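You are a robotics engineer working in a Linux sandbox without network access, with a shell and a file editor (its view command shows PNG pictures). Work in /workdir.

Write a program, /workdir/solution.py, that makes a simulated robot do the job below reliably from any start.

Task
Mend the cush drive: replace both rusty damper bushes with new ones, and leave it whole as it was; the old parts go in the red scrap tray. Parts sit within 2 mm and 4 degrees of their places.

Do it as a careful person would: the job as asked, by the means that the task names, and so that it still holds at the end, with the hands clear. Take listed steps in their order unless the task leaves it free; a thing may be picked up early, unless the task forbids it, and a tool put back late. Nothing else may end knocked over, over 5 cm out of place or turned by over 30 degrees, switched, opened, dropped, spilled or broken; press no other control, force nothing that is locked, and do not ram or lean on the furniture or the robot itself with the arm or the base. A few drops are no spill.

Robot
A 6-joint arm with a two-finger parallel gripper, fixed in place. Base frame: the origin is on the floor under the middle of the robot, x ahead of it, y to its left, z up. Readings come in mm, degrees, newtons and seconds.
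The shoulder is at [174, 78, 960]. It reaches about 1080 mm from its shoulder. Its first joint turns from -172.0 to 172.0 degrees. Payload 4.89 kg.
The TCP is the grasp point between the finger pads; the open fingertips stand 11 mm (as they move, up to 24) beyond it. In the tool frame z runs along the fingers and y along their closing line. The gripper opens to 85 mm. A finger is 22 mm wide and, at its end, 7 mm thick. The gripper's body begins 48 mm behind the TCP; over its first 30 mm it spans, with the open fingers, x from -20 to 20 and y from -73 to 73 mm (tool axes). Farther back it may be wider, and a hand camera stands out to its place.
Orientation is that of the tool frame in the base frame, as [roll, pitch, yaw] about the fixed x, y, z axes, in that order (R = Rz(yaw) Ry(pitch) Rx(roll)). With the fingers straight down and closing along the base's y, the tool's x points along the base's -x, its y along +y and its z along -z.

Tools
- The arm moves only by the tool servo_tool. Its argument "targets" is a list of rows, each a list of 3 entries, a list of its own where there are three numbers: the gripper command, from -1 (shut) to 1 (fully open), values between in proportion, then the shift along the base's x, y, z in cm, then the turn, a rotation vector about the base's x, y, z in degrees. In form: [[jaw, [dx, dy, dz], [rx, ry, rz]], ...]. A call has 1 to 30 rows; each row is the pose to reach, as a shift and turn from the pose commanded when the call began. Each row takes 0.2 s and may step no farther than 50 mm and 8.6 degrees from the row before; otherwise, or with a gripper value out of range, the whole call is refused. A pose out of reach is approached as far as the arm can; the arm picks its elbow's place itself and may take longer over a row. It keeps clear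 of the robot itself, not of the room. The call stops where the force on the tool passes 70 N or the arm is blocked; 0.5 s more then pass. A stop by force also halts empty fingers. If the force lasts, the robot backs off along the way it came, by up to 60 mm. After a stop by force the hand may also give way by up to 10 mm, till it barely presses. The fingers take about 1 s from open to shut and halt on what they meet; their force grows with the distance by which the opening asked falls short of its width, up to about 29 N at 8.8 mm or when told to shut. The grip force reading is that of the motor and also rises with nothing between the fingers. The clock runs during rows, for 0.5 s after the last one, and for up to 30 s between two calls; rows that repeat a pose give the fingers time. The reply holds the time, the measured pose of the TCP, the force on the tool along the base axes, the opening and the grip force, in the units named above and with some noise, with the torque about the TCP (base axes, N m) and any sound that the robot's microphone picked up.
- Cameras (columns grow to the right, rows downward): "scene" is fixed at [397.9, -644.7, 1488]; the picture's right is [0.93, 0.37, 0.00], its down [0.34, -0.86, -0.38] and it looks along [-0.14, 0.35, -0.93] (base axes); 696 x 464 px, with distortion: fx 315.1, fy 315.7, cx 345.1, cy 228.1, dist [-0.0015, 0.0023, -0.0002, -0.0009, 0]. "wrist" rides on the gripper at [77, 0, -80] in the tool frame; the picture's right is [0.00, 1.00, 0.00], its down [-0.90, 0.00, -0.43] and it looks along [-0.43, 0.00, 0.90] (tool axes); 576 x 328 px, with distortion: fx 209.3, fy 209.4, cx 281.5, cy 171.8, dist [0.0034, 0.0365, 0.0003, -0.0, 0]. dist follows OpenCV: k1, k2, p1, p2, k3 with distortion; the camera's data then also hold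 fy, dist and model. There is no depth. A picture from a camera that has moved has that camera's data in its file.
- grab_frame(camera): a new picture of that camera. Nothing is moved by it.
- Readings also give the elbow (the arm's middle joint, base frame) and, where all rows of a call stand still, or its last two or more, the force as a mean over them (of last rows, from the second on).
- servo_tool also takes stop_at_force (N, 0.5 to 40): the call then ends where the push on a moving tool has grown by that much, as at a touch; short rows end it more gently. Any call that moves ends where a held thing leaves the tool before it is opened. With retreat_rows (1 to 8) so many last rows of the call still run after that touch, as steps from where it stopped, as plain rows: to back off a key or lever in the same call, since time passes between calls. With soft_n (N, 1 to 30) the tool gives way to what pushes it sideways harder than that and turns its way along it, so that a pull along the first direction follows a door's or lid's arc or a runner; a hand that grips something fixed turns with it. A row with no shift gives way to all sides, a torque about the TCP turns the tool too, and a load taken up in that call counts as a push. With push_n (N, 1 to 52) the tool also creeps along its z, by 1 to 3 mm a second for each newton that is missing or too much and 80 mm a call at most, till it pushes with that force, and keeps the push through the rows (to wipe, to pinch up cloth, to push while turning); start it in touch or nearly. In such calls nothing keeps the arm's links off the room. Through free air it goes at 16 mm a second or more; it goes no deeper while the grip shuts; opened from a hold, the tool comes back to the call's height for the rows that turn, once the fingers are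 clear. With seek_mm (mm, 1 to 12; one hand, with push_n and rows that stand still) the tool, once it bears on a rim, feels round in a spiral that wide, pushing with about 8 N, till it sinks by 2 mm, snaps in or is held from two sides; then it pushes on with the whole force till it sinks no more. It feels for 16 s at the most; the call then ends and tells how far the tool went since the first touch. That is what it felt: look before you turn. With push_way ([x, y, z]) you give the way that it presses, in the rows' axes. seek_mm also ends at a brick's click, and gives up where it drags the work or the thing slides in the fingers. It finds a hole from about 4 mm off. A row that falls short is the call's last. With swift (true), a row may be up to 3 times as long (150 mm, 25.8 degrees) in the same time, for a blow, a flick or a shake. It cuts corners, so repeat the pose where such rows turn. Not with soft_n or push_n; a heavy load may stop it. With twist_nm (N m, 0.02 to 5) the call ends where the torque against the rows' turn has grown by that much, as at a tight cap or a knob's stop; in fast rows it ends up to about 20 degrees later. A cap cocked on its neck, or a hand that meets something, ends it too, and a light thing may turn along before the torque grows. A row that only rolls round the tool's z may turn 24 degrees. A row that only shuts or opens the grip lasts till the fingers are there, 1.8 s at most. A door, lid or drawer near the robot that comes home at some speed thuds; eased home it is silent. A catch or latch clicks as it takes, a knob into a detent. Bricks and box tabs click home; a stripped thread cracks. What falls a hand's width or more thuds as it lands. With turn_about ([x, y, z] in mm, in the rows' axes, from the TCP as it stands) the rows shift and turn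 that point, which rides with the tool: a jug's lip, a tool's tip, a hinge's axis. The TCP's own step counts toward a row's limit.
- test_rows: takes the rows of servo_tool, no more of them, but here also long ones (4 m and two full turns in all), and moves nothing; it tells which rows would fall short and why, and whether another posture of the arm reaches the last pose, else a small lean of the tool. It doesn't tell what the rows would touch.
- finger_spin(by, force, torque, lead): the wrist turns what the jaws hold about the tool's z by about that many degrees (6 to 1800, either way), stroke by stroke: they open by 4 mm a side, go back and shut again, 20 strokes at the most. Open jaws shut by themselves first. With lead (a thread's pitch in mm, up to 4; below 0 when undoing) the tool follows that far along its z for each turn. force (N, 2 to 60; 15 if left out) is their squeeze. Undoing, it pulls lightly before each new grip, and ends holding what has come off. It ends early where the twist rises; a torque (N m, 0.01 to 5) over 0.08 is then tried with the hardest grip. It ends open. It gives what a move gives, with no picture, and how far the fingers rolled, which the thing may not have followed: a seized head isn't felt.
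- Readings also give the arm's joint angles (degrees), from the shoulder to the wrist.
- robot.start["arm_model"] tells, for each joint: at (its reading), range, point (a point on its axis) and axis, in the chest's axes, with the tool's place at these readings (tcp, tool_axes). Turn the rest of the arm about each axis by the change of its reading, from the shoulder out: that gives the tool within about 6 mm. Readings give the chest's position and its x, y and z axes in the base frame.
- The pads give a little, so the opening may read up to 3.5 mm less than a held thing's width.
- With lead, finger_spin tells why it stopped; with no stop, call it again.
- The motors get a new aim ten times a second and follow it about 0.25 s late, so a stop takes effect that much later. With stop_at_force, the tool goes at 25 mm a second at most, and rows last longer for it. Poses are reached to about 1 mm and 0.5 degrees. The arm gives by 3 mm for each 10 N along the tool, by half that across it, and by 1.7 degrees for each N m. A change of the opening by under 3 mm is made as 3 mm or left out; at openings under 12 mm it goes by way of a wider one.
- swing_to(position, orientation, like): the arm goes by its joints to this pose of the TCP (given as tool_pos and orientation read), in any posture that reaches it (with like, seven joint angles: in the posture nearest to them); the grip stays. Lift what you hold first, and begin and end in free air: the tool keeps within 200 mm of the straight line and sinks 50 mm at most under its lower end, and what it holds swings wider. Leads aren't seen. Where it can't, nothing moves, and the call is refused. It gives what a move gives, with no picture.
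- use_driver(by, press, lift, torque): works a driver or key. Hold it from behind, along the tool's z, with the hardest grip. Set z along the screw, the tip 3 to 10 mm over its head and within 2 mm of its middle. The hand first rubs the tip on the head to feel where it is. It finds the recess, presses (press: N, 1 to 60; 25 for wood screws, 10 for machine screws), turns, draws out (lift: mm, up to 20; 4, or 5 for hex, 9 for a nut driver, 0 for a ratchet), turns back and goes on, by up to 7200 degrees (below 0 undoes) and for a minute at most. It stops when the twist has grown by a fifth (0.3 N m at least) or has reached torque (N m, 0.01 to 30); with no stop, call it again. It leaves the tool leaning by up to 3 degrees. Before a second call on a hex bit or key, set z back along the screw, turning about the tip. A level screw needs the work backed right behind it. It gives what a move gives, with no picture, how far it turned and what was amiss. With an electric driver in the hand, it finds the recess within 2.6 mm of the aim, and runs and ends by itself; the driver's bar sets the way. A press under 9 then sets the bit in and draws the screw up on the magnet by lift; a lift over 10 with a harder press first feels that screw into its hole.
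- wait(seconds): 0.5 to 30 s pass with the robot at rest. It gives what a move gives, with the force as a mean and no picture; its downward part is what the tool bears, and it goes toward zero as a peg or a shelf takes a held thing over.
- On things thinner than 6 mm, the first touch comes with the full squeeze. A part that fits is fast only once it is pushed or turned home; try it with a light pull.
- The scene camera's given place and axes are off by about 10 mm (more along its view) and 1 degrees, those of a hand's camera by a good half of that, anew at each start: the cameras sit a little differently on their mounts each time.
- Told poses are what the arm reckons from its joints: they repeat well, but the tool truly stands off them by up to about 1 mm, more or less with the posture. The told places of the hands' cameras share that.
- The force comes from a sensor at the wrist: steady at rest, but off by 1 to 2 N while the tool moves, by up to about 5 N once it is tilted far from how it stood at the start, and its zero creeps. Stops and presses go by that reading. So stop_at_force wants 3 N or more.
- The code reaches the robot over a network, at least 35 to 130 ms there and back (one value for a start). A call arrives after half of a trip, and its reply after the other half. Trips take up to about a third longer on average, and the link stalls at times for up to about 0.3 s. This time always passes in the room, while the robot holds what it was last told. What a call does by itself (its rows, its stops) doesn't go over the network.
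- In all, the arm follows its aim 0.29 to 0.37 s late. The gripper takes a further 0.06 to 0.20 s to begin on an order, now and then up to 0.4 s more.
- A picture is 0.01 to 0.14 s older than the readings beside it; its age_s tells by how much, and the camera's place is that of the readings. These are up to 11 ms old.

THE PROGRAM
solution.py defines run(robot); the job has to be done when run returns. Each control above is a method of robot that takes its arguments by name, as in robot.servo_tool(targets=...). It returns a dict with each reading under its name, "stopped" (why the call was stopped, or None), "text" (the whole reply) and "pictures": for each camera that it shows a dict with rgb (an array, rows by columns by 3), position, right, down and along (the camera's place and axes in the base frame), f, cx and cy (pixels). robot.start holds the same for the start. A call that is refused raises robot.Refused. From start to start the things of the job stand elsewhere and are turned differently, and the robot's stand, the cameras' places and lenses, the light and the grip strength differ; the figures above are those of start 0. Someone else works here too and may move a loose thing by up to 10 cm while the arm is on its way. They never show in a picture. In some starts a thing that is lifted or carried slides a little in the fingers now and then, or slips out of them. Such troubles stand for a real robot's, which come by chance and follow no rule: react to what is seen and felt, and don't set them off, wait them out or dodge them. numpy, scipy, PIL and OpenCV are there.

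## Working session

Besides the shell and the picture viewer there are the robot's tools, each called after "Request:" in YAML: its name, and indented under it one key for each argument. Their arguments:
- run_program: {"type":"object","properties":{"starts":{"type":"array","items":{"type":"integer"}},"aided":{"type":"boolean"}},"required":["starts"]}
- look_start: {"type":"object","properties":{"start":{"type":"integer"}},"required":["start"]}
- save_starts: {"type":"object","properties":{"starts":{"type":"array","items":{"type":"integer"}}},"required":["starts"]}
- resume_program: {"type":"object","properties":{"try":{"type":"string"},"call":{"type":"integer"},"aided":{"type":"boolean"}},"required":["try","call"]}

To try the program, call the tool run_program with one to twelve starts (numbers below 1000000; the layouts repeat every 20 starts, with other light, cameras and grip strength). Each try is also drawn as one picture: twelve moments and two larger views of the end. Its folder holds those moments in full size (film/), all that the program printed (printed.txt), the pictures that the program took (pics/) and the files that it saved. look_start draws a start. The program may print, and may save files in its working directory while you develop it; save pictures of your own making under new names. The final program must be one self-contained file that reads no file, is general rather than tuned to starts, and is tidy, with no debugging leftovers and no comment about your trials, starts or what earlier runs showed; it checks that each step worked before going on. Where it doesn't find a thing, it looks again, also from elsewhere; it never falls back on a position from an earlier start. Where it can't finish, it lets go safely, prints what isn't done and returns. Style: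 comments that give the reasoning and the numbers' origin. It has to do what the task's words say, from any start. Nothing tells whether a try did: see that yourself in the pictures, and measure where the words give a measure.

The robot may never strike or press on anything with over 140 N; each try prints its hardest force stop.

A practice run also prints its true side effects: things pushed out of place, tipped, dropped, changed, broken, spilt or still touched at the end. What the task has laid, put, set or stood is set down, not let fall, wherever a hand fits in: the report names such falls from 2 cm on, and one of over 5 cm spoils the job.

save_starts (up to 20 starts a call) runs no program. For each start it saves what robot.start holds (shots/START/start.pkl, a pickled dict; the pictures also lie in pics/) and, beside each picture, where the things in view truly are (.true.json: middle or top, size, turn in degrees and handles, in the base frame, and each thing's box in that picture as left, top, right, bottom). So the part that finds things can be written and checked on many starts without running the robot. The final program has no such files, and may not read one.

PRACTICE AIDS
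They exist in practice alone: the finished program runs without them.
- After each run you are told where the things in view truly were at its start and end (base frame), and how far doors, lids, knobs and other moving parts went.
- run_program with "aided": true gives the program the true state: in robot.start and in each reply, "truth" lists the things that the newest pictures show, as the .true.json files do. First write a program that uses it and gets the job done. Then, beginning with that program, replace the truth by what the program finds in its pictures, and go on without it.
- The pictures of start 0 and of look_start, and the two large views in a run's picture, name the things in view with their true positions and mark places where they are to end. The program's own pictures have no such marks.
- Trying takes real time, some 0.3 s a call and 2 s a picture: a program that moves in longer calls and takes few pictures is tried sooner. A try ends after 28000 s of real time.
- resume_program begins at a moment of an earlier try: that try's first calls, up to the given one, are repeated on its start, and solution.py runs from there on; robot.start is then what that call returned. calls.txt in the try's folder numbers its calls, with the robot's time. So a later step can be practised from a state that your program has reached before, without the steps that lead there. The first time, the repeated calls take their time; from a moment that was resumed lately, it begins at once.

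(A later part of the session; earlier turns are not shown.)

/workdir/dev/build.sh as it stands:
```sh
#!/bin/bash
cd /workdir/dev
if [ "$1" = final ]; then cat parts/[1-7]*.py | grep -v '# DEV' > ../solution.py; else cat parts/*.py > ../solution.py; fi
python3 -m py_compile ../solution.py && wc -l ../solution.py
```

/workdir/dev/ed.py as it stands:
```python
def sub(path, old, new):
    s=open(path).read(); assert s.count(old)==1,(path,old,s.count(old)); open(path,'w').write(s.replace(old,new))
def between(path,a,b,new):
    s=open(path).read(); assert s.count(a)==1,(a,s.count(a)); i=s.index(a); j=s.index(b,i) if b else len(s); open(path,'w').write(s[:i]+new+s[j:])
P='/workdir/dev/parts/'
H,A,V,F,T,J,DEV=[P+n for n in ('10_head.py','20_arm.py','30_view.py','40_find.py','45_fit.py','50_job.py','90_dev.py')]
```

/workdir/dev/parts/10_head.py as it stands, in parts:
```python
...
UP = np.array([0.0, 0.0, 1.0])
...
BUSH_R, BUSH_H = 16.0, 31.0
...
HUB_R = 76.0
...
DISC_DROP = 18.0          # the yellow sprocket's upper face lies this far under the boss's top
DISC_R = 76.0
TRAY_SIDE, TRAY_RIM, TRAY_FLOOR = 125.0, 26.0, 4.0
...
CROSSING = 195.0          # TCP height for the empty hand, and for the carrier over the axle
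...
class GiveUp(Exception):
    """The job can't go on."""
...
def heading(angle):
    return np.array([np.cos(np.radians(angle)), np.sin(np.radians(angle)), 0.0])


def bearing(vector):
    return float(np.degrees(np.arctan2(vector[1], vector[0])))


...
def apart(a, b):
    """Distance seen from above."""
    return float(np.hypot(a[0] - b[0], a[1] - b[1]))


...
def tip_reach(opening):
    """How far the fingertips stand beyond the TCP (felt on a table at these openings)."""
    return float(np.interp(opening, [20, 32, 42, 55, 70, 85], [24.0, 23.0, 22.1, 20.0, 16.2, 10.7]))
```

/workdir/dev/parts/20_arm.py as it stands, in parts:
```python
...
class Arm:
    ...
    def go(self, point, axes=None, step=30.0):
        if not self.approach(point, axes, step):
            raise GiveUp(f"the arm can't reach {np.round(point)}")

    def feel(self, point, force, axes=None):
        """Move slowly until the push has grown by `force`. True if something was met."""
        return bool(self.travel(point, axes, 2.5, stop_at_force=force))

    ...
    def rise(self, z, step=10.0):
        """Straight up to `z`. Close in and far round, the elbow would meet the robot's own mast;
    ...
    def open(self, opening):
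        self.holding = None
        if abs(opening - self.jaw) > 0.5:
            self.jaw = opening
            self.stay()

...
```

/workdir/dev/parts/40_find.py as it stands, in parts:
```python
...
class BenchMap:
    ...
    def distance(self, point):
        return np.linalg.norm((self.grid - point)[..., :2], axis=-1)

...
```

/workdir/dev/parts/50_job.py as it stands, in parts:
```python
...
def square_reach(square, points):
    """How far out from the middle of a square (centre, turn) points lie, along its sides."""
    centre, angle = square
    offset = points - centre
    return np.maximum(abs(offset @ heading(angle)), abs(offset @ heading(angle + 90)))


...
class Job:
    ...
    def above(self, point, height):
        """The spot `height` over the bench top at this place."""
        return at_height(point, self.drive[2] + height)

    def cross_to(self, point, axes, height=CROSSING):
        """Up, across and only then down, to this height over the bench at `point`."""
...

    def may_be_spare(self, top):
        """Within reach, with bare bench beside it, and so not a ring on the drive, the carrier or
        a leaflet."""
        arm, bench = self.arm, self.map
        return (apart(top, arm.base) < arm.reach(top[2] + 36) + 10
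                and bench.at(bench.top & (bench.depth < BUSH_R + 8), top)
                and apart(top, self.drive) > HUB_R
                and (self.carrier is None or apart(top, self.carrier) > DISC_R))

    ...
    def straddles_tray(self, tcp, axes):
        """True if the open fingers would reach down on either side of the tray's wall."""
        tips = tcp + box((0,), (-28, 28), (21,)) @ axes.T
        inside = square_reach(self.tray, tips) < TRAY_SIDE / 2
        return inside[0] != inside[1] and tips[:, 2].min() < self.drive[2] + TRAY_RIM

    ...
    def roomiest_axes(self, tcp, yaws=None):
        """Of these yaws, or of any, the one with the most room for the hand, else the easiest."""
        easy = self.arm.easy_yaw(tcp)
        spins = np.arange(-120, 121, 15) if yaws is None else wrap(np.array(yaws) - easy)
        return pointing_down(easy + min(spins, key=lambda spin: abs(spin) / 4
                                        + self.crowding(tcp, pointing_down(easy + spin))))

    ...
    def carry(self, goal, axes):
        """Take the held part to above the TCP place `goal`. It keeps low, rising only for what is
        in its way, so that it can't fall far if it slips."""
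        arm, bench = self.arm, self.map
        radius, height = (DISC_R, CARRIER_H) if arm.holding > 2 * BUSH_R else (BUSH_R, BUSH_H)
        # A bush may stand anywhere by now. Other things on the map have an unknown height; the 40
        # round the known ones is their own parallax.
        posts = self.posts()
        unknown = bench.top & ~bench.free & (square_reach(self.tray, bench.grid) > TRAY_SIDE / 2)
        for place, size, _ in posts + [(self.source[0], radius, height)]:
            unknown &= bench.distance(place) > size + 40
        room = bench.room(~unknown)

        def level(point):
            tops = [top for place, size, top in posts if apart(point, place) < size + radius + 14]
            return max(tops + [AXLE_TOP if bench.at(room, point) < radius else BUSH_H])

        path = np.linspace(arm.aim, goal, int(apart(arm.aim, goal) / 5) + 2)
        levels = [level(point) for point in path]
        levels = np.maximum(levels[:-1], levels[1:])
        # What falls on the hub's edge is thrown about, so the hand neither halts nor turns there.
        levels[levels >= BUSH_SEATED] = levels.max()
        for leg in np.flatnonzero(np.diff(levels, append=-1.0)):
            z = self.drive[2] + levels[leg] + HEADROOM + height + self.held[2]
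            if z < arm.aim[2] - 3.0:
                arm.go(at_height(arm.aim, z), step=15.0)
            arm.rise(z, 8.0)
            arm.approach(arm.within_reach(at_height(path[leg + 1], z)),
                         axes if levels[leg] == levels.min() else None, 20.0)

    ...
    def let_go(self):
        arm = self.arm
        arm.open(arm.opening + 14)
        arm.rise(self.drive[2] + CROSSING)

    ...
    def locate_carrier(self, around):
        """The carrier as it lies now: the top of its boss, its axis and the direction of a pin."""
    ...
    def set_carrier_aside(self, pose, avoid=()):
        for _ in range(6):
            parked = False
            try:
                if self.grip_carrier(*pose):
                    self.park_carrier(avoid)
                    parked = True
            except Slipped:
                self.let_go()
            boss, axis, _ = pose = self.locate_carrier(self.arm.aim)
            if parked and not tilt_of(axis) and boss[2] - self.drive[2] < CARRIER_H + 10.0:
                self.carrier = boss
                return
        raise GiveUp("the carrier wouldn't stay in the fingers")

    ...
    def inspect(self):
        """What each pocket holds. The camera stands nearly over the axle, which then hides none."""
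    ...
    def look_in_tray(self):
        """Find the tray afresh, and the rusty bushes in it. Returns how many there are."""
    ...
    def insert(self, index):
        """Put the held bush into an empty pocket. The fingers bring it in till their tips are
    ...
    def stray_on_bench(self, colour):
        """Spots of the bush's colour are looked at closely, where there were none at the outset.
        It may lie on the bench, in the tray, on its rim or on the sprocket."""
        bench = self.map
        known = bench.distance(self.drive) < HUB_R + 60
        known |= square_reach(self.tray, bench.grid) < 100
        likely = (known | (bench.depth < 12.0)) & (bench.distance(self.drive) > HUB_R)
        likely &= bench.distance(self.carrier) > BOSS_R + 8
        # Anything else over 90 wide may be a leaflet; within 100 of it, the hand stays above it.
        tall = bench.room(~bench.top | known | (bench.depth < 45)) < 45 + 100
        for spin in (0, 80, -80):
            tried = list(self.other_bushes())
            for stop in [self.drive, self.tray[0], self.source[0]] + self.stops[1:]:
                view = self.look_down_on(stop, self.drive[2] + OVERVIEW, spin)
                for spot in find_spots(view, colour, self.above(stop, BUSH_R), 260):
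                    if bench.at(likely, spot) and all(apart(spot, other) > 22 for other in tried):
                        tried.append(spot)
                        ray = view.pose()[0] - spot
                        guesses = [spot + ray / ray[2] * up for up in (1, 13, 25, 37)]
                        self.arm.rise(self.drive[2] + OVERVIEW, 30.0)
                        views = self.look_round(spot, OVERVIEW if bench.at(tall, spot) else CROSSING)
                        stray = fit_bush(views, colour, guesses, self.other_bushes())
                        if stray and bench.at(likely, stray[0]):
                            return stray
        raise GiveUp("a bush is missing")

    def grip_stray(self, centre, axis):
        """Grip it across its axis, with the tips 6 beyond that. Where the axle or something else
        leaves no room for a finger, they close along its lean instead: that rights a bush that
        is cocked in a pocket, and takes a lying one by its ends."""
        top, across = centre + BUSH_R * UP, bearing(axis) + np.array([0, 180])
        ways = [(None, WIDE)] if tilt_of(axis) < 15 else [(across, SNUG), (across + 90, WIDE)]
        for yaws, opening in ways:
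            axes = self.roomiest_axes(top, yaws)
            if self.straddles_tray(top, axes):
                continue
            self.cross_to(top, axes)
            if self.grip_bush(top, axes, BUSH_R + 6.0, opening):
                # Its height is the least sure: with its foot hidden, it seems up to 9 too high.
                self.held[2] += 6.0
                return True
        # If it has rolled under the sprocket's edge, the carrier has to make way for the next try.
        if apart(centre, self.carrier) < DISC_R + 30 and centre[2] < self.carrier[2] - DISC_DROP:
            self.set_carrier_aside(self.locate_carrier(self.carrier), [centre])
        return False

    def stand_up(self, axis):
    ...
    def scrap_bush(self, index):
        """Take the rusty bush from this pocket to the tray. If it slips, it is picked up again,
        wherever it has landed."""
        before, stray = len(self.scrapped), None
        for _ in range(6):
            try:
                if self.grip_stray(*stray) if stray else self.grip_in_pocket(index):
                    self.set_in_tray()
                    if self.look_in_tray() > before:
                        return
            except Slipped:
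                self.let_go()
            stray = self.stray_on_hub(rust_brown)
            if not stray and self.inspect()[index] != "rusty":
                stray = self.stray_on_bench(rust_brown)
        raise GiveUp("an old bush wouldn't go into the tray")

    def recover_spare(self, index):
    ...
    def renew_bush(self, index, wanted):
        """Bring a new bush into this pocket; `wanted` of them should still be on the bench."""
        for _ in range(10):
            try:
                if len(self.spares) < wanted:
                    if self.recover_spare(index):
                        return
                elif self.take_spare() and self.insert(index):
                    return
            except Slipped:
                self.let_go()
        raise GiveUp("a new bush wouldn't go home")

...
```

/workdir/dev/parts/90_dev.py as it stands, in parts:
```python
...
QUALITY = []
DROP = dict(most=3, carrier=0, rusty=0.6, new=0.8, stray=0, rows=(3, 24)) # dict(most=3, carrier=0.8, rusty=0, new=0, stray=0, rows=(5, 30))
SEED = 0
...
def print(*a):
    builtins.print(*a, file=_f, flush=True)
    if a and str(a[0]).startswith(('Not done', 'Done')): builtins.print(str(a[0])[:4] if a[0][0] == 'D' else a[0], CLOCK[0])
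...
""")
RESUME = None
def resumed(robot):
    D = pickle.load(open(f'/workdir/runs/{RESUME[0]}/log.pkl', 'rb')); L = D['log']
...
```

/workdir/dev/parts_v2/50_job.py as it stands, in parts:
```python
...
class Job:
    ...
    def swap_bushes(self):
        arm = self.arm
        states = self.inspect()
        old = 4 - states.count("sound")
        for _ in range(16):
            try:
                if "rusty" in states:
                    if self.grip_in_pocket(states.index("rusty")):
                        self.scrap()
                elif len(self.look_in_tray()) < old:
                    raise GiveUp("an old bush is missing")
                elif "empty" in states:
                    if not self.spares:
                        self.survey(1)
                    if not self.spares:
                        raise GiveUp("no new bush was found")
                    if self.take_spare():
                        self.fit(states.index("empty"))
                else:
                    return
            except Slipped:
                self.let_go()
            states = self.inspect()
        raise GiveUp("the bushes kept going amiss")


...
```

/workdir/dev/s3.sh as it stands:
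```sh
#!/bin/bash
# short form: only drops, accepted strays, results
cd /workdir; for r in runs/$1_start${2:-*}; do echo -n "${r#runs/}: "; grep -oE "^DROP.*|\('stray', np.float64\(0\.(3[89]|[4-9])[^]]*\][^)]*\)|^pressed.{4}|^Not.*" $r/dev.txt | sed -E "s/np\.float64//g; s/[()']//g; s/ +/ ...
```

```bash
cd /workdir/dev && cp -r parts parts_v5 && python3 - <<'E'
from ed import *
sub(J,"likely = (known | (bench.depth < 12.0)) & (bench.distance(self.drive) > HUB_R)","likely = (known | (bench.depth < BUSH_R + 8)) & (bench.distance(self.drive) > HUB_R)")
sub(J,'''        """Within reach, with bare bench beside it, and so not a ring on the drive, the carrier or
        a leaflet."""
''','''        """Within reach and on the bare bench, and so not a ring on the drive, the carrier or a
        leaflet."""
''')
sub(J,'''                and apart(top, self.drive) > HUB_R
''','''                and apart(top, self.drive) > HUB_R and not self.in_tray(top)
''')
sub(J,'''    def may_be_spare(self, top):''','''    def in_tray(self, point):
        return self.tray is not None and square_reach(self.tray, point) < TRAY_SIDE / 2

    def may_be_spare(self, top):''')
sub(J,'''        inside = square_reach(self.tray, tips) < TRAY_SIDE / 2
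''','''        inside = self.in_tray(tips)
''')
sub(J,"unknown = bench.top & ~bench.free & (square_reach(self.tray, bench.grid) > TRAY_SIDE / 2)","unknown = bench.top & ~bench.free & ~self.in_tray(bench.grid)")
sub(J,'''        # If it has rolled under the sprocket's edge, the carrier has to make way for the next try.
        if apart(centre, self.carrier) < DISC_R + 30 and centre[2] < self.carrier[2] - DISC_DROP:
            self.set_carrier_aside(self.locate_carrier(self.carrier), [centre])
        return False
''','''        # Room is made for the next try: it may be in a corner, or under the sprocket's edge.
        if self.in_tray(centre):
            self.draw_out(top, bearing(self.tray[0] - centre))
        elif apart(centre, self.carrier) < DISC_R + 30 and centre[2] < self.carrier[2] - DISC_DROP:
            self.set_carrier_aside(self.locate_carrier(self.carrier), [centre])
        return False

    def draw_out(self, top, way):
        """Press lightly on a bush with the fingertips, and draw it along by about its width."""
        arm = self.arm
        touch = top + tip_reach(20) * UP
        self.cross_to(touch, self.roomiest_axes(touch, way + np.array([90, -90])))
        arm.open(12)
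        if arm.feel(touch - 6 * UP, 4.0):
            arm.feel(arm.aim + 2 * BUSH_R * heading(way), 15.0)
        arm.rise(self.drive[2] + CROSSING)
''')
sub(J,'''        raise GiveUp("an old bush wouldn't go into the tray")
''','''        if self.look_in_tray() <= before:
            raise GiveUp("an old bush wouldn't go into the tray")
''')
sub(J,'''        for _ in range(10):
            try:
                if len(self.spares) < wanted:''','''        for _ in range(16):
            try:
                if len(self.spares) < wanted:''')
sub(J,'''            except Slipped:
                self.let_go()
        raise GiveUp("a new bush wouldn't go home")''','''            except Slipped:
                self.let_go()
                # On the bench it mostly lands upright, so there it is first sought like any spare.
                if apart(self.arm.pos, self.drive) > HUB_R + 30:
                    self.spares.insert(0, self.above(self.arm.pos, BUSH_H))
        raise GiveUp("a new bush wouldn't go home")''')
sub(DEV,"RESUME = None\n",'''RESUME = ('040_start55', """
builtins.print(job.spares, job.scrapped, job.tray); job.look_in_tray(); job.source = (job.tray[0], np.eye(3))
index = job.inspect().index('empty'); builtins.print(index, job.carrier)
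job.renew_bush(index, len(job.spares) + 1); builtins.print(job.inspect())
""")
''')
sub(DEV,"DROP = dict(most=3, carrier=0, rusty=0.6, new=0.8, stray=0, rows=(3, 24)) #","DROP = None # dict(most=3, carrier=0, rusty=0.6, new=0.8, stray=0, rows=(3, 24)) #")
E
./build.sh; cd ..; sed -n 184,200p runs/040_start55/dev.txt | cut -c1-160; sed -n 155,165p runs/040_start55/calls.txt | cut -c1-150
```

```text
1658 ../solution.py
 155 carry n=6  p=[571.3, -107.9, 820.1] o=[179.9, 0.0, 168.1] F=[0.8, -0.9, -1.3] w=31.5 g=27.4  
 156 carry n=5  p=[558.0, -34.2, 820.3] o=[180.0, -0.4, 134.9] F=[0.9, -0.9, -0.5] w=31.5 g=27.6  
DROP 32.0 ['renew_bush']
 157 carry n=4  p=[544.7, 33.6, 821.3] o=[-179.8, 0.2, 135.0] F=[0.3, -1.1, -0.1] w=41.0 g=0.0 the held thing left the tool; the commanded pose is now the  
 158 open n=1  p=[544.6, 33.6, 821.2] o=[-180.0, -0.4, 135.0] F=[0.1, -0.9, -0.2] w=55.1 g=0.0  
 159 let_go n=12  p=[544.1, 34.0, 934.6] o=[-180.0, -0.3, 135.0] F=[0.2, -0.8, -0.2] w=55.1 g=0.0  
 160 cross_to n=6  p=[534.9, 210.2, 935.0] o=[-180.0, 0.1, 133.9] F=[0.9, -0.6, 0.4] w=55.1 g=0.2  
 161 open n=1  p=[534.9, 210.0, 935.0] o=[-180.0, 0.1, 133.9] F=[1.0, -0.9, 0.2] w=85.1 g=0.1  
   q [(0.66, 0.82, [0.45, 0.05, 0.14])]
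[view 41 look_round call 162]
 163 cross_to n=10  p=[535.0, 210.0, 935.0] o=[179.8, 0.1, -156.0] F=[0.6, -0.8, 0.0] w=85.1 g=0.0  
[view 42 look_round call 164]
 165 cross_to n=10  p=[535.0, 210.1, 934.8] o=[179.8, -0.2, -85.8] F=[1.0, -1.1, -0.1] w=85.1 g=0.2  
[view 43 look_round call 166]
 167 open n=1  p=[535.0, 210.1, 934.9] o=[179.8, -0.2, -86.0] F=[0.8, -1.2, 0.0] w=20.1 g=0.0  
 168 press_bush n=20  p=[504.7, 239.6, 886.2] o=[-180.0, -0.1, 134.9] F=[1.3, -1.1, 0.2] w=20.1 g=0.1  
 169 press_bush n=18 {'stop_at_force': 4.0} p=[505.4, 239.3, 842.3] o=[180.0, -0.1, 135.0] F=[1.0, -1.4, 0.4] w=20.1 g=0.0  
155 271.3 s servo_tool
156 272.9 s servo_tool
157 274.4 s servo_tool
158 275.6 s servo_tool
159 278.7 s servo_tool
160 280.5 s servo_tool
161 281.8 s servo_tool
162 281.8 s grab_frame
163 284.5 s servo_tool
164 284.5 s grab_frame
165 287.2 s servo_tool
```

```bash
cd /workdir/dev && python3 - <<'E'
from ed import *
sub(J,"self.roomiest_axes(touch, way + np.array([90, -90])))","self.roomiest_axes(touch))")
E
./build.sh
```

```text
1658 ../solution.py
```

Request:
resume_program:
  try: "040_start55"
  call: 159
  aided: true

```text
start 55: the program ran to its end; ended at 956 s after 261 calls; force stops 0; side effects: none; picture: runs/041_start55/film.png
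truly, at the start (base frame, mm): damper bush middle [639.0, -77.0, 755.0], turned 114.0 degrees; damper bush middle [645.0, 46.0, 755.0], turned -138.0 degrees; sprocket carrier middle [535.0, 210.0, 829.0], turned -90.0 degrees; cush scrap top [498.0, -4.0, 744.0], turned 121.0 degrees; steel plate middle [468.0, 418.0, 750.0], turned -69.0 degrees; pressure plate middle [612.0, 418.0, 760.0], turned -80.0 degrees; plate rest middle [540.0, 488.0, 744.0], turned -90.0 degrees; red scrap tray middle [498.0, -4.0, 753.0], turned 121.0 degrees; steel plate middle [468.0, 558.0, 750.0], turned -83.0 degrees
truly, at the end (base frame, mm): damper bush middle [505.0, 240.0, 807.0], turned 178.0 degrees; damper bush middle [565.0, 239.0, 807.0], turned -90.0 degrees; damper bush middle [645.0, 46.0, 755.0], turned -138.0 degrees; damper bush middle [505.0, 180.0, 807.0], turned -90.0 degrees; sprocket carrier middle [712.0, 257.0, 767.0], turned -90.0 degrees; rusty damper bush middle [565.0, 180.0, 807.0], turned -90.0 degrees; rusty damper bush middle [487.0, -7.0, 759.0], turned -51.0 degrees; cush scrap top [499.0, -5.0, 744.0], turned 121.0 degrees; pressure plate middle [612.0, 418.0, 760.0], turned -80.0 degrees; steel plate middle [468.0, 418.0, 750.0], turned -69.0 degrees; red scrap tray middle [499.0, -5.0, 753.0], turned 121.0 degrees; plate rest middle [540.0, 488.0, 744.0], turned -90.0 degrees; cush drive leaflet middle [878.0, 45.0, 873.0], turned -97.0 degrees; steel plate middle [612.0, 558.0, 750.0], turned -55.0 degrees; steel plate middle [468.0, 558.0, 750.0], turned -83.0 degrees
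[array([644.4      ,  46.8      , 770.6307159])] [] (array([495.87340312,  -6.11619133, 739.6307159 ]), np.float64(30.0))
1 [712.00718701 257.45885495 792.83838235]
['sound', 'sound', 'sound', 'rusty']
Done 955.5
```

```bash
cd /workdir && grep -E "draw_out|stand|grip_bush|shut_on|pressed|stray" runs/041_start55/dev.txt | cut -c1-170
```

```text
pressed -3.730715898249855
   q [('stray', np.float64(0.32), np.float64(0.95), [564.1, 228.7, 828.5], 57, 121)]
 28 draw_out n=30 {'stop_at_force': 4.0} p=[552.2, -10.1, 859.6] o=[-179.9, 0.1, 164.0] F=[0.7, -0.3, 1.0] w=12.5 g=0.1  
 29 draw_out n=28 {'stop_at_force': 4.0} p=[552.5, -9.7, 798.2] o=[-179.9, 0.1, 164.0] F=[0.4, -0.3, 1.3] w=12.5 g=0.0 stopped in row 28: the force on the tool changed by
 30 draw_out n=13 {'stop_at_force': 15.0} p=[520.5, -7.8, 799.0] o=[-180.0, 0.1, 164.0] F=[1.7, 0.1, 3.5] w=12.5 g=0.2  
 31 draw_out n=14  p=[519.8, -8.0, 934.7] o=[-179.9, 0.1, 164.0] F=[1.0, -0.7, -0.9] w=12.5 g=0.1  
   q [('stray', np.float64(0.63), np.float64(0.72), [552.0, -9.8, 756.7], 76, -8)]
pressed -3.630715898249832
   q [('stray', np.float64(0.32), np.float64(0.9), [509.6, 173.9, 835.0], 21, -39)]
 55 grip_bush n=1  p=[543.3, -9.1, 934.9] o=[180.0, -0.1, 171.9] F=[0.8, -1.1, 0.1] w=48.3 g=0.0  
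 56 grip_bush n=30 {'stop_at_force': 5.0} p=[543.4, -9.0, 860.4] o=[-179.9, -0.1, 171.9] F=[0.6, -0.4, 0.5] w=47.9 g=0.0  
 57 grip_bush n=30 {'stop_at_force': 5.0} p=[543.6, -9.0, 786.9] o=[180.0, -0.1, 171.9] F=[1.0, -0.1, 1.2] w=48.3 g=0.1  
 58 grip_bush n=5 {'stop_at_force': 5.0} p=[543.7, -9.0, 786.8] o=[180.0, -0.1, 171.9] F=[0.3, -0.4, 1.8] w=48.3 g=0.0 stopped in row 2: the force on the tool changed by 
 62 grip_bush n=1  p=[543.1, -8.7, 935.2] o=[179.9, 0.0, -98.3] F=[0.7, -0.4, 0.2] w=56.2 g=0.1  
 63 grip_bush n=30 {'stop_at_force': 5.0} p=[543.2, -8.9, 860.4] o=[179.9, 0.0, -98.3] F=[1.0, -0.1, 0.7] w=56.2 g=0.2  
 64 grip_bush n=30 {'stop_at_force': 5.0} p=[543.7, -8.8, 794.2] o=[179.8, 0.0, -98.3] F=[1.7, -0.5, 1.3] w=56.2 g=0.0 stopped in row 29: the force on the tool changed by
 68 draw_out n=30 {'stop_at_force': 4.0} p=[543.6, -8.4, 860.4] o=[-179.9, 0.0, 179.2] F=[1.2, -0.2, 0.2] w=11.8 g=0.1  
 69 draw_out n=28 {'stop_at_force': 4.0} p=[543.2, -9.0, 798.6] o=[-179.9, 0.0, 179.2] F=[0.7, -0.2, 0.8] w=11.8 g=0.0 stopped in row 27: the force on the tool changed by
 70 draw_out n=13 {'stop_at_force': 15.0} p=[511.4, -6.5, 798.9] o=[-179.9, 0.0, 179.1] F=[1.3, -1.1, -0.1] w=11.8 g=0.1  
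 71 draw_out n=14  p=[511.5, -6.1, 934.6] o=[-179.9, 0.0, 179.2] F=[0.5, -0.3, -0.3] w=11.8 g=0.1  
   q [('stray', np.float64(0.61), np.float64(0.68), [543.1, -8.9, 757.2], 90, -8)]
pressed -4.230715898249855
   q [('stray', np.float64(0.32), np.float64(0.96), [563.9, 228.3, 828.3], 59, 119)]
 95 grip_bush n=1  p=[543.2, -8.7, 934.5] o=[-179.8, -0.2, 172.4] F=[1.3, -0.8, 0.2] w=48.3 g=0.1  
 96 grip_bush n=30 {'stop_at_force': 5.0} p=[543.3, -8.9, 860.8] o=[-179.8, -0.2, 172.4] F=[1.1, -0.6, 1.0] w=48.3 g=0.0  
 97 grip_bush n=30 {'stop_at_force': 5.0} p=[542.9, -8.6, 787.2] o=[-179.8, -0.1, 172.4] F=[1.3, -1.5, 1.1] w=48.3 g=0.0  
 98 grip_bush n=5 {'stop_at_force': 5.0} p=[542.9, -8.5, 787.0] o=[-179.9, -0.2, 172.4] F=[0.7, -0.8, 3.0] w=48.3 g=0.3 stopped in row 3: the force on the tool changed by
 102 grip_bush n=1  p=[542.9, -8.4, 934.4] o=[-179.9, -0.1, -97.5] F=[0.4, -0.9, 0.2] w=56.2 g=0.0  
 103 grip_bush n=30 {'stop_at_force': 5.0} p=[543.5, -9.1, 860.5] o=[-179.9, -0.1, -97.5] F=[0.4, -0.5, 1.0] w=56.2 g=0.0  
 104 grip_bush n=30 {'stop_at_force': 5.0} p=[543.8, -8.6, 794.3] o=[179.9, -0.1, -97.5] F=[1.7, -0.4, 2.2] w=56.2 g=0.5 stopped in row 29: the force on the tool changed 
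 108 draw_out n=30 {'stop_at_force': 4.0} p=[543.7, -9.2, 860.4] o=[179.9, 0.0, 178.8] F=[1.0, -0.3, 0.5] w=12.2 g=0.0  
 109 draw_out n=28 {'stop_at_force': 4.0} p=[543.7, -8.5, 798.4] o=[179.9, 0.0, 178.8] F=[0.7, -0.4, 1.8] w=12.2 g=0.2 stopped in row 27: the force on the tool changed by
 110 draw_out n=13 {'stop_at_force': 15.0} p=[511.9, -6.9, 799.0] o=[179.9, 0.0, 178.8] F=[1.4, -0.7, 3.8] w=12.2 g=0.4  
 111 draw_out n=14  p=[510.8, -7.0, 934.7] o=[179.9, 0.0, 178.8] F=[1.0, -0.5, 0.0] w=12.2 g=0.1  
   q [('stray', np.float64(0.62), np.float64(0.68), [543.2, -8.8, 757.3], 87, -8)]
pressed -4.0307158982498095
   q [('stray', np.float64(0.32), np.float64(0.9), [509.9, 174.0, 834.6], 23, -48)]
 135 grip_bush n=1  p=[541.7, -8.3, 934.7] o=[-180.0, -0.2, 176.3] F=[1.1, -0.8, 0.6] w=48.3 g=0.1  
 136 grip_bush n=30 {'stop_at_force': 5.0} p=[541.5, -8.8, 860.8] o=[-180.0, -0.2, 176.3] F=[1.0, -1.0, 1.0] w=48.3 g=0.0  
 137 grip_bush n=30 {'stop_at_force': 5.0} p=[541.5, -8.2, 786.3] o=[-180.0, -0.2, 176.3] F=[0.7, 0.4, 1.5] w=48.3 g=0.1  
 138 grip_bush n=5 {'stop_at_force': 5.0} p=[541.5, -8.1, 785.6] o=[-180.0, -0.2, 176.3] F=[0.3, -0.5, 1.4] w=48.3 g=0.1 stopped in row 3: the force on the tool changed b
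 142 grip_bush n=1  p=[542.0, -7.8, 934.5] o=[179.8, -0.1, -93.5] F=[0.2, -0.7, 0.1] w=56.2 g=0.0  
 143 grip_bush n=30 {'stop_at_force': 5.0} p=[542.1, -8.3, 860.5] o=[179.8, -0.1, -93.5] F=[1.0, -0.1, 1.3] w=56.2 g=0.1  
 144 grip_bush n=30 {'stop_at_force': 5.0} p=[542.6, -8.8, 794.4] o=[179.7, -0.1, -93.5] F=[0.7, -0.5, 1.9] w=56.2 g=0.4 stopped in row 30: the force on the tool changed 
 148 draw_out n=30 {'stop_at_force': 4.0} p=[542.1, -8.9, 860.4] o=[179.9, -0.1, 178.7] F=[0.6, -0.4, 1.5] w=12.2 g=0.0  
 149 draw_out n=28 {'stop_at_force': 4.0} p=[542.5, -9.1, 798.2] o=[179.9, -0.2, 178.7] F=[1.0, 0.0, 0.7] w=12.2 g=0.0 stopped in row 27: the force on the tool changed by
 150 draw_out n=13 {'stop_at_force': 15.0} p=[510.2, -7.2, 798.9] o=[179.9, -0.1, 178.7] F=[1.8, -0.4, 3.4] w=12.2 g=0.1  
 151 draw_out n=14  p=[509.8, -6.3, 934.8] o=[179.9, -0.1, 178.7] F=[0.7, -0.6, 0.0] w=12.2 g=0.0  
   q [('stray', np.float64(0.62), np.float64(0.67), [541.5, -8.5, 757.2], 88, -4)]
pressed -3.630715898249832
   q [('stray', np.float64(0.31), np.float64(0.9), [510.1, 174.0, 834.7], 20, -33)]
 175 grip_bush n=1  p=[540.6, -8.5, 934.7] o=[-179.8, -0.2, 176.5] F=[0.1, -0.3, 0.1] w=48.3 g=0.1  
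 176 grip_bush n=30 {'stop_at_force': 5.0} p=[541.1, -9.1, 860.8] o=[-179.8, -0.2, 176.5] F=[0.8, -1.0, 1.1] w=48.3 g=0.1  
 177 grip_bush n=30 {'stop_at_force': 5.0} p=[541.7, -9.3, 786.9] o=[-179.8, -0.1, 176.5] F=[0.2, -0.7, 0.8] w=48.3 g=0.1  
 178 grip_bush n=5 {'stop_at_force': 5.0} p=[541.7, -9.3, 786.5] o=[-179.7, -0.1, 176.5] F=[0.5, -0.4, 1.7] w=48.3 g=0.2 stopped in row 2: the force on the tool changed b
 182 grip_bush n=1  p=[541.1, -9.1, 934.6] o=[180.0, -0.1, -93.6] F=[0.8, -0.3, 0.3] w=56.2 g=0.1  
 183 grip_bush n=30 {'stop_at_force': 5.0} p=[541.4, -8.6, 860.6] o=[180.0, -0.1, -93.6] F=[0.6, -0.4, 1.1] w=56.2 g=0.0  
 184 grip_bush n=30 {'stop_at_force': 5.0} p=[541.8, -9.4, 788.6] o=[180.0, -0.1, -93.6] F=[1.3, -0.3, 1.7] w=56.2 g=0.1 stopped in row 30: the force on the tool changed 
 188 draw_out n=30 {'stop_at_force': 4.0} p=[541.1, -8.4, 859.6] o=[-179.9, 0.1, 179.0] F=[0.7, -0.4, 1.3] w=12.5 g=0.1  
 189 draw_out n=28 {'stop_at_force': 4.0} p=[541.3, -9.2, 798.4] o=[-179.9, 0.1, 179.0] F=[1.4, -0.9, 1.2] w=12.5 g=0.1 stopped in row 27: the force on the tool changed b
 190 draw_out n=13 {'stop_at_force': 15.0} p=[509.3, -6.8, 799.0] o=[-179.9, 0.2, 179.0] F=[1.2, -0.6, 1.6] w=12.5 g=0.1  
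 191 draw_out n=14  p=[508.8, -6.8, 934.6] o=[-179.9, 0.1, 179.0] F=[0.3, -0.1, 0.4] w=12.5 g=0.0  
   q [('stray', np.float64(0.63), np.float64(0.66), [541.0, -8.9, 756.9], 88, -3)]
pressed -3.9307158982497867
   q [('stray', np.float64(0.32), np.float64(0.96), [563.7, 228.4, 828.4], 58, 123)]
 215 grip_bush n=1  p=[541.0, -8.4, 934.3] o=[179.9, 0.0, 177.9] F=[0.1, -1.3, 0.9] w=48.3 g=0.1  
 216 grip_bush n=30 {'stop_at_force': 5.0} p=[540.8, -8.5, 860.5] o=[179.9, 0.0, 177.9] F=[-0.1, -0.7, 0.6] w=48.3 g=0.1  
 217 grip_bush n=30 {'stop_at_force': 5.0} p=[540.3, -8.4, 787.0] o=[179.9, 0.0, 177.9] F=[0.3, -0.5, 1.3] w=48.3 g=0.1  
 218 grip_bush n=5 {'stop_at_force': 5.0} p=[540.1, -8.1, 780.9] o=[-180.0, 0.0, 177.9] F=[0.5, -0.8, 2.0] w=48.3 g=0.1 stopped in row 4: the force on the tool changed by
 219 grip_bush n=1  p=[540.2, -8.3, 783.1] o=[179.9, 0.0, 177.9] F=[0.6, -0.5, 0.5] w=48.3 g=0.1  
 220 shut_on n=1  p=[540.2, -8.3, 783.0] o=[179.9, 0.0, 177.9] F=[0.8, -0.7, 0.4] w=31.5 g=27.8  
stand [ 571. -138.  771.] 60.0 135.0
 224 stand_up n=9  p=[570.7, -137.7, 833.0] o=[179.7, -59.8, -59.6] F=[1.5, -1.3, -2.8] w=30.8 g=27.8  
   q [('stray', np.float64(0.64), np.float64(0.65), [540.6, -8.3, 757.1], 88, -2)]
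 237 grip_bush n=1  p=[563.6, -135.3, 830.6] o=[-179.8, -0.2, 164.9] F=[0.4, -0.6, 0.7] w=47.9 g=0.1  
 238 grip_bush n=23 {'stop_at_force': 5.0} p=[564.0, -135.7, 773.3] o=[-179.8, -0.2, 164.9] F=[0.3, -0.8, 1.1] w=47.9 g=0.0  
 240 shut_on n=1  p=[564.0, -135.7, 773.5] o=[-179.8, -0.2, 164.9] F=[0.4, -0.8, 1.4] w=31.9 g=28.2  
pressed 0.16928410175012232
```

```bash
cd /workdir/dev && python3 - <<'E'
from ed import *
sub(J,'''        if arm.feel(touch - 6 * UP, 4.0):
            arm.feel(arm.aim + 2 * BUSH_R * heading(way), 15.0)
''','''        if arm.feel(touch - 6 * UP, 4.0):
            arm.go(arm.aim - 3.0 * UP)        # the arm gives by 3 for 10 N
            arm.feel(arm.aim + BUSH_R * heading(way), 20.0)
''')
sub(J,"Press lightly on a bush with the fingertips, and draw it along by about its width.","Press on a bush with the fingertips, and draw it along by half its width.")
E
./build.sh
```

```text
1659 ../solution.py
```

Request:
resume_program:
  try: "040_start55"
  call: 159
  aided: true

```text
start 55: the program did not end by itself; ended at 16348 s after 8566 calls; force stops 0; side effects: none; picture: runs/042_start55/film.png
truly, at the start (base frame, mm): damper bush middle [639.0, -77.0, 755.0], turned 114.0 degrees; damper bush middle [645.0, 46.0, 755.0], turned -138.0 degrees; sprocket carrier middle [535.0, 210.0, 829.0], turned -90.0 degrees; cush scrap top [498.0, -4.0, 744.0], turned 121.0 degrees; steel plate middle [468.0, 418.0, 750.0], turned -69.0 degrees; pressure plate middle [612.0, 418.0, 760.0], turned -80.0 degrees; plate rest middle [540.0, 488.0, 744.0], turned -90.0 degrees; red scrap tray middle [498.0, -4.0, 753.0], turned 121.0 degrees; steel plate middle [468.0, 558.0, 750.0], turned -83.0 degrees
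truly, at the end (base frame, mm): damper bush middle [521.0, -14.0, 760.0], turned 73.0 degrees; damper bush middle [565.0, 239.0, 807.0], turned -90.0 degrees; damper bush middle [645.0, 46.0, 755.0], turned -138.0 degrees; damper bush middle [505.0, 180.0, 807.0], turned -90.0 degrees; sprocket carrier middle [712.0, 257.0, 767.0], turned -90.0 degrees; rusty damper bush middle [565.0, 180.0, 807.0], turned -90.0 degrees; rusty damper bush middle [493.0, -1.0, 759.0], turned -55.0 degrees; cush scrap top [498.0, -4.0, 744.0], turned 121.0 degrees; pressure plate middle [612.0, 418.0, 760.0], turned -80.0 degrees; steel plate middle [612.0, 558.0, 750.0], turned -55.0 degrees; clutch leaflet middle [875.0, 760.0, 873.0], turned -90.0 degrees; plate rest middle [540.0, 488.0, 744.0], turned -90.0 degrees; steel plate middle [468.0, 558.0, 750.0], turned -83.0 degrees; steel plate middle [468.0, 418.0, 750.0], turned -69.0 degrees; clutch lifter middle [465.0, 688.0, 755.0], turned -90.0 degrees; parts board middle [465.0, 688.0, 749.0], turned -90.0 degrees
[array([644.4      ,  46.8      , 770.6307159])] [] (array([495.87340312,  -6.11619133, 739.6307159 ]), np.float64(30.0))
1 [712.00718701 257.45885495 792.83838235]
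Not done 16348.0
a new bush wouldn't go home
```

```bash
cd /workdir && grep -E "draw_out|stand|grip_bush|shut_on|pressed|stray" runs/042_start55/dev.txt | cut -c1-170 | head -40
```

```text
pressed -3.730715898249855
   q [('stray', np.float64(0.32), np.float64(0.95), [564.9, 228.1, 828.2], 58, 123)]
 28 draw_out n=30 {'stop_at_force': 4.0} p=[551.6, -9.3, 861.1] o=[-179.9, 0.1, 163.8] F=[0.7, -0.4, 0.7] w=12.5 g=0.0  
 29 draw_out n=28 {'stop_at_force': 4.0} p=[552.6, -9.6, 798.4] o=[-179.9, 0.1, 163.8] F=[0.7, -0.9, 0.8] w=12.5 g=0.3 stopped in row 28: the force on the tool changed by
 30 draw_out n=1  p=[552.5, -9.2, 798.0] o=[-179.8, 0.3, 163.8] F=[1.0, -1.2, 6.6] w=12.9 g=0.6  
 31 draw_out n=7 {'stop_at_force': 20.0} p=[537.0, -8.2, 798.1] o=[180.0, 0.1, 163.8] F=[2.5, 0.5, 6.8] w=12.2 g=0.7  
 32 draw_out n=14  p=[535.6, -8.2, 934.1] o=[-179.8, -0.1, 163.8] F=[0.6, -0.3, -0.4] w=12.2 g=0.0  
   q [('stray', np.float64(0.63), np.float64(0.72), [551.9, -9.5, 757.9], 79, -7)]
pressed -3.5307158982498095
   q [('stray', np.float64(0.33), np.float64(0.9), [509.4, 173.7, 835.0], 24, -40)]
 56 grip_bush n=1  p=[542.3, -18.8, 935.2] o=[-179.8, 0.1, 164.2] F=[0.8, -0.5, -0.2] w=48.3 g=0.1  
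 57 grip_bush n=30 {'stop_at_force': 5.0} p=[542.4, -18.9, 860.7] o=[-179.8, 0.1, 164.2] F=[0.6, -0.3, 0.5] w=48.3 g=0.1  
 58 grip_bush n=30 {'stop_at_force': 5.0} p=[542.5, -18.4, 786.9] o=[-179.8, 0.1, 164.2] F=[1.3, -0.5, 0.3] w=48.3 g=0.0  
 59 grip_bush n=5 {'stop_at_force': 5.0} p=[542.4, -18.4, 786.7] o=[-179.7, 0.2, 164.2] F=[0.1, -0.1, 3.2] w=48.3 g=0.2 stopped in row 3: the force on the tool changed by
 63 grip_bush n=1  p=[541.7, -18.6, 934.5] o=[179.9, -0.1, -105.5] F=[1.0, -0.8, -0.4] w=56.2 g=0.0  
 64 grip_bush n=30 {'stop_at_force': 5.0} p=[542.2, -18.8, 859.8] o=[179.9, -0.1, -105.5] F=[0.7, -0.6, 0.5] w=56.2 g=0.1  
 65 grip_bush n=30 {'stop_at_force': 5.0} p=[542.4, -19.2, 794.2] o=[179.8, -0.1, -105.5] F=[1.7, -0.6, 1.4] w=56.2 g=0.1 stopped in row 28: the force on the tool changed
 69 draw_out n=30 {'stop_at_force': 4.0} p=[542.3, -18.8, 860.3] o=[180.0, -0.1, 147.8] F=[0.3, -0.4, 0.6] w=12.2 g=0.1  
 70 draw_out n=28 {'stop_at_force': 4.0} p=[542.2, -19.1, 799.0] o=[-179.9, -0.1, 147.8] F=[0.1, -0.9, 1.0] w=12.2 g=0.0 stopped in row 27: the force on the tool changed 
 71 draw_out n=1  p=[542.3, -18.6, 798.7] o=[-179.9, 0.0, 147.8] F=[0.8, -0.9, 7.5] w=12.2 g=0.3  
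 72 draw_out n=7 {'stop_at_force': 20.0} p=[527.5, -15.1, 798.3] o=[-180.0, 0.2, 147.8] F=[2.6, -1.2, 6.9] w=12.5 g=0.7  
 73 draw_out n=14  p=[526.0, -14.8, 933.8] o=[180.0, -0.1, 147.8] F=[0.9, -0.7, -0.7] w=12.2 g=0.1  
   q [('stray', np.float64(0.62), np.float64(0.72), [541.9, -18.7, 757.8], 77, -16)]
pressed -4.430715898249787
   q [('stray', np.float64(0.32), np.float64(0.95), [564.3, 228.3, 828.3], 58, 123)]
 97 grip_bush n=1  p=[537.0, -19.8, 934.7] o=[-179.8, -0.1, 155.7] F=[1.2, -0.8, 0.2] w=47.9 g=0.0  
 98 grip_bush n=30 {'stop_at_force': 5.0} p=[537.2, -19.6, 859.9] o=[-179.8, -0.1, 155.7] F=[0.6, -0.8, 1.2] w=47.9 g=0.1  
 99 grip_bush n=30 {'stop_at_force': 5.0} p=[537.1, -19.1, 786.7] o=[-179.8, -0.1, 155.7] F=[1.0, -0.6, 1.3] w=47.9 g=0.0 stopped in row 30: the force on the tool changed
 103 grip_bush n=1  p=[537.1, -20.1, 934.7] o=[180.0, 0.0, -114.3] F=[0.7, -1.0, -0.6] w=55.9 g=0.0  
 104 grip_bush n=30 {'stop_at_force': 5.0} p=[537.2, -19.8, 860.1] o=[180.0, 0.0, -114.3] F=[1.1, -0.1, 0.8] w=55.9 g=0.0  
 105 grip_bush n=30 {'stop_at_force': 5.0} p=[537.5, -19.3, 794.4] o=[179.9, 0.0, -114.3] F=[1.2, -0.4, 1.4] w=55.9 g=0.2 stopped in row 29: the force on the tool changed
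 109 draw_out n=30 {'stop_at_force': 4.0} p=[537.5, -19.2, 859.6] o=[-179.9, -0.1, 162.6] F=[0.7, -1.0, 0.9] w=11.8 g=0.0  
 110 draw_out n=29 {'stop_at_force': 4.0} p=[537.7, -19.6, 798.6] o=[-179.9, -0.1, 162.6] F=[0.6, -0.4, 1.6] w=11.8 g=0.2 stopped in row 27: the force on the tool changed
 111 draw_out n=1  p=[537.9, -19.6, 798.3] o=[-179.9, 0.0, 162.6] F=[-0.2, 0.2, 8.2] w=12.2 g=0.9  
 112 draw_out n=7 {'stop_at_force': 20.0} p=[522.7, -14.8, 797.6] o=[-179.9, 0.1, 162.6] F=[3.0, -0.7, 6.0] w=12.2 g=2.2  
 113 draw_out n=14  p=[521.9, -14.2, 934.3] o=[-179.9, -0.1, 162.6] F=[0.9, -1.5, 0.2] w=11.8 g=0.1  
   q [('stray', np.float64(0.5), np.float64(0.67), [537.0, -19.4, 754.2], 71, -24)]
pressed -3.8307158982498777
   q [('stray', np.float64(0.3), np.float64(0.89), [509.8, 174.0, 835.1], 20, -45)]
   q [('stray', np.float64(0.29), np.float64(0.99), [795.2, 41.5, 755.9], 88, -6)]
```

```bash
cd /workdir; dev/s3.sh 042 | cut -c1-1500; grep -cE "pressed" runs/042_start55/dev.txt; grep -nE "shut_on|stand|pressed" runs/042_start55/dev.txt | cut -c1-130 | head -40
```

```text
042_start55: pressed -3.;stray 0.63 0.72 [551 -9 757] 79 -7;pressed -3.;stray 0.62 0.72 [541 -18 757] 77 -16;pressed -4.;stray 0 0.67 [537 -19 754] 71 -24;pressed -3.;stray 0.79 0.97 [712 257 779] 3 -157;stray 0.38 0.34 [805 594 759] 21 -175;stray 0.38 0.97 [940 561 756] 55 -5;stray 0 0.99 [713 257 779] 5 179;stray 0.39 0.23 [791 -86 757] 88 -12;stray 0.38 0.95 [943 562 753] 54 -1;pressed -4.;stray 0 0.98 [712 257 778] 3 -169;stray 0.38 0.94 [942 561 754] 55 -4;stray 0.79 0.97 [713 257 778] 3 162;stray 0.38 0.22 [791 -85 759] 86 -11;stray 0 0.95 [943 562 754] 54 -3;pressed -3.;stray 0 0.98 [712 257 779] 2 -149;stray 0.38 0.96 [943 563 753] 54 -2;
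16
18:pressed -3.730715898249855
50:pressed -3.5307158982498095
95:pressed -4.430715898249787
139:pressed -3.8307158982498777
867: 749 shut_on n=1  p=[833.0, 492.0, 899.8] o=[178.8, 1.8, 179.0] F=[0.0, -0.8, 0.8] w=0.0 g=21.5  
881: 763 shut_on n=1  p=[831.8, 491.7, 900.4] o=[-178.4, 1.1, -90.8] F=[-0.2, -0.3, 1.2] w=0.0 g=22.6  
895:pressed -4.430715898249787
1633: 1410 shut_on n=1  p=[832.0, 491.1, 902.2] o=[179.1, 1.8, 177.3] F=[0.7, -0.3, 1.1] w=0.0 g=20.9  
1647: 1424 shut_on n=1  p=[832.1, 491.8, 899.8] o=[-178.5, 1.2, -92.6] F=[0.6, 0.2, 1.1] w=0.0 g=22.8  
1661:pressed -3.730715898249855
2406: 2077 shut_on n=1  p=[832.9, 492.1, 900.9] o=[178.7, 1.8, 177.8] F=[0.2, 0.0, 1.1] w=0.0 g=21.0  
2420: 2091 shut_on n=1  p=[832.3, 492.7, 899.7] o=[-178.3, 1.2, -91.8] F=[0.2, 1.1, 1.0] w=0.0 g=16.0  
2434:pressed -3.730715898249855
2762: 2386 shut_on n=1  p=[832.2, 492.4, 900.0] o=[178.9, 1.9, 179.0] F=[0.3, 0.1, 1.4] w=0.0 g=22.1  
2776: 2400 shut_on n=1  p=[832.0, 492.2, 900.2] o=[-178.3, 1.0, -90.9] F=[0.7, 0.2, 1.8] w=0.0 g=23.0  
2790:pressed -4.130715898249832
3624: 3128 shut_on n=1  p=[650.6, 693.2, 915.9] o=[178.9, 1.4, -174.1] F=[-0.7, -1.1, 1.9] w=0.0 g=21.3  
3638: 3142 shut_on n=1  p=[650.7, 693.8, 916.1] o=[-178.4, 1.0, -84.0] F=[-0.1, -1.6, 1.4] w=0.0 g=21.8  
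3652:pressed -4.0307158982498095
4409: 3805 shut_on n=1  p=[832.6, 491.6, 900.0] o=[178.7, 1.6, 178.7] F=[0.2, -1.0, 2.1] w=0.0 g=21.2  
4423: 3819 shut_on n=1  p=[831.7, 491.1, 901.8] o=[-178.3, 0.9, -91.4] F=[0.1, -1.1, 1.9] w=0.0 g=22.0  
4437:pressed -3.630715898249832
5641: 4865 shut_on n=1  p=[833.0, 491.6, 900.3] o=[178.8, 1.8, 176.6] F=[-0.3, -1.1, 1.1] w=0.0 g=22.7  
5655: 4879 shut_on n=1  p=[832.4, 491.2, 900.0] o=[-178.5, 1.3, -93.0] F=[-0.1, -1.3, 0.7] w=0.0 g=23.0  
5669:pressed -3.8307158982498777
6882: 5932 shut_on n=1  p=[831.8, 491.0, 901.7] o=[179.0, 1.6, 177.8] F=[-0.7, -0.9, 2.4] w=0.0 g=16.2  
6896: 5946 shut_on n=1  p=[833.0, 492.2, 898.5] o=[-178.1, 1.0, -92.3] F=[-0.8, -0.8, 2.0] w=0.0 g=20.4  
6910:pressed -3.630715898249832
7225: 6230 shut_on n=1  p=[832.2, 492.4, 900.5] o=[178.9, 1.8, 176.3] F=[-0.7, -0.5, 1.6] w=0.0 g=16.5  
7239: 6244 shut_on n=1  p=[832.3, 492.9, 898.3] o=[-178.2, 1.1, -93.6] F=[0.0, -0.1, 1.9] w=0.0 g=22.7  
7253:pressed -4.230715898249855
7548: 6510 shut_on n=1  p=[786.0, 569.8, 830.8] o=[179.6, 0.8, -170.8] F=[-1.1, -0.6, 2.1] w=0.0 g=21.3  
7571:pressed -4.130715898249832
8295: 7154 shut_on n=1  p=[831.3, 491.5, 902.5] o=[178.8, 1.8, 177.5] F=[-0.7, -0.8, 1.6] w=0.0 g=16.3  
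8309: 7168 shut_on n=1  p=[831.8, 491.9, 901.8] o=[-178.2, 1.1, -92.7] F=[-1.0, -1.4, 2.1] w=0.0 g=22.7  
8323:pressed -4.230715898249855
9565: 8247 shut_on n=1  p=[832.2, 491.3, 901.1] o=[178.9, 1.7, 177.1] F=[-1.7, 0.4, 1.6] w=0.0 g=22.1  
9579: 8261 shut_on n=1  p=[832.7, 492.0, 899.8] o=[-178.1, 0.9, -93.0] F=[-1.3, 0.2, 1.7] w=0.0 g=20.4  
9593:pressed -3.3307158982498777
9915: 8551 shut_on n=1  p=[832.9, 492.0, 900.2] o=[178.6, 1.6, 177.6] F=[-1.4, -1.1, 1.4] w=0.0 g=20.9  
```

```bash
cd /workdir; sed -n 139,420p runs/042_start55/dev.txt | grep -E "q \[|look_down" | sed -E 's/np\.float64//g' | cut -c1-170 | head -40; ls -la runs/042_start55 | head; du -sh runs/042_start55; df -h /workdir | tail -1
```

```text
 124 look_down_on n=7  p=[505.2, 239.8, 1039.7] o=[-179.9, 0.1, 135.2] F=[1.2, -0.8, 0.6] w=20.1 g=0.0  
 126 look_down_on n=10  p=[498.6, 193.3, 1039.1] o=[180.0, -0.2, -156.4] F=[1.5, -0.2, 0.5] w=84.7 g=0.0  
   q [('stray', (0.3), (0.89), [509.8, 174.0, 835.1], 20, -45)]
[view 26 look_down_on call 127]
   q [('spots', [0.98, 0.92, 0.79, 0.7, 0.63, 0.59, 0.57, 0.57])]
   q [('stray', (0.29), (0.99), [795.2, 41.5, 755.9], 88, -6)]
   q [('stray', (0.23), (0.53), [791.0, -2.4, 757.0], 87, -4)]
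   q [('stray', (0.26), (0.72), [329.9, 185.3, 769.3], 73, -1)]
   q [('stray', (0.17), (0.31), [784.8, -45.4, 756.2], 35, 95)]
   q [('stray', (0.24), (0.77), [334.9, 459.9, 753.9], 72, 3)]
   q [('stray', (0.34), (0.99), [585.8, 208.4, 792.3], 85, 47)]
   q [('stray', (0.79), (0.97), [712.5, 257.5, 779.1], 3, -157)]
   q [('stray', (0.25), (0.74), [334.0, 186.1, 755.0], 71, -1)]
   q [('stray', (0.21), (0.05), [776.2, 155.7, 756.0], 78, -7)]
   q [('stray', (0.3), (0.04), [470.6, 432.4, 766.8], 75, -8)]
   q [('stray', (0.24), (0.52), [501.3, 409.2, 755.9], 25, 85)]
   q [('stray', (0.22), (0.37), [457.7, 387.1, 757.8], 96, 70)]
   q [('stray', (0.29), (0.78), [334.4, 129.2, 756.2], 74, 0)]
 226 look_down_on n=16  p=[455.7, -6.2, 1039.4] o=[179.8, 0.1, 179.2] F=[1.5, 0.0, 0.8] w=84.7 g=0.1  
   q [('stray', (0.28), (0.05), [473.2, 399.2, 757.4], 75, 12)]
[view 69 look_down_on call 227]
   q [('spots', [0.97, 0.84, 0.64, 0.64, 0.58, 0.54, 0.53, 0.52])]
   q [('stray', (0.27), (1.0), [582.8, 207.9, 792.4], 94, 41)]
 243 look_down_on n=9  p=[455.5, -5.5, 1039.3] o=[-180.0, 0.5, 179.2] F=[1.0, -0.4, 1.0] w=84.7 g=0.1  
   q [('stray', (0.26), (0.92), [772.7, -138.6, 756.4], 76, -104)]
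[view 76 look_down_on call 244]
 245 look_down_on n=11  p=[454.8, 473.6, 1039.6] o=[179.8, 0.0, -129.8] F=[0.8, -0.9, 1.1] w=84.7 g=0.0  
   q [('spots', [0.93, 0.85, 0.65, 0.63, 0.62, 0.55, 0.53, 0.51])]
[view 77 look_down_on call 246]
   q [('spots', [0.87, 0.65, 0.65, 0.64, 0.64, 0.61, 0.57, 0.56])]
   q [('stray', (0.23), (1.0), [655.2, 731.8, 782.2], 107, -77)]
   q [('stray', (0.26), (0.41), [595.1, 691.9, 789.8], 80, -178)]
   q [('stray', (0.26), (0.8), [334.4, 372.7, 752.8], 72, -3)]
   q [('stray', (0.15), (0.15), [364.3, 726.9, 791.5], 84, -5)]
   q [('stray', (0.31), (0.1), [474.3, 492.2, 755.0], 71, 2)]
   q [('stray', (0.28), (0.1), [605.2, 565.4, 792.4], 69, 95)]
   q [('stray', (0.3), (0.03), [459.3, 569.2, 766.8], 88, -1)]
   q [('stray', (0.22), (0.59), [427.7, 554.0, 755.1], 58, -105)]
   q [('stray', (0.3), (0.41), [597.3, 504.8, 755.3], 94, 10)]
   q [('stray', (0.29), (0.1), [603.1, 568.8, 791.4], 76, 94)]
total 1210640
drwxr-xr-x   4 agent agent       4096 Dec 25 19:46 .
drwxr-xr-x 166 agent agent       4096 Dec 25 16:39 ..
-rw-r--r--   1 agent agent     219885 Jan  1  1970 calls.txt
-rw-r--r--   1 agent agent     758763 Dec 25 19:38 dev.txt
drwxr-xr-x   2 agent agent       4096 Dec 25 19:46 film
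-rw-r--r--   1 agent agent    1426504 Jan  1  1970 film.png
-rw-r--r--   1 agent agent 1236903773 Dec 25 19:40 log.pkl
drwxr-xr-x   2 agent agent     266240 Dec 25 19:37 pics
-rw-r--r--   1 agent agent        210 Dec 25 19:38 printed.txt
2.3G	runs/042_start55
/dev/vda        252G   12G   70G  15% /
```

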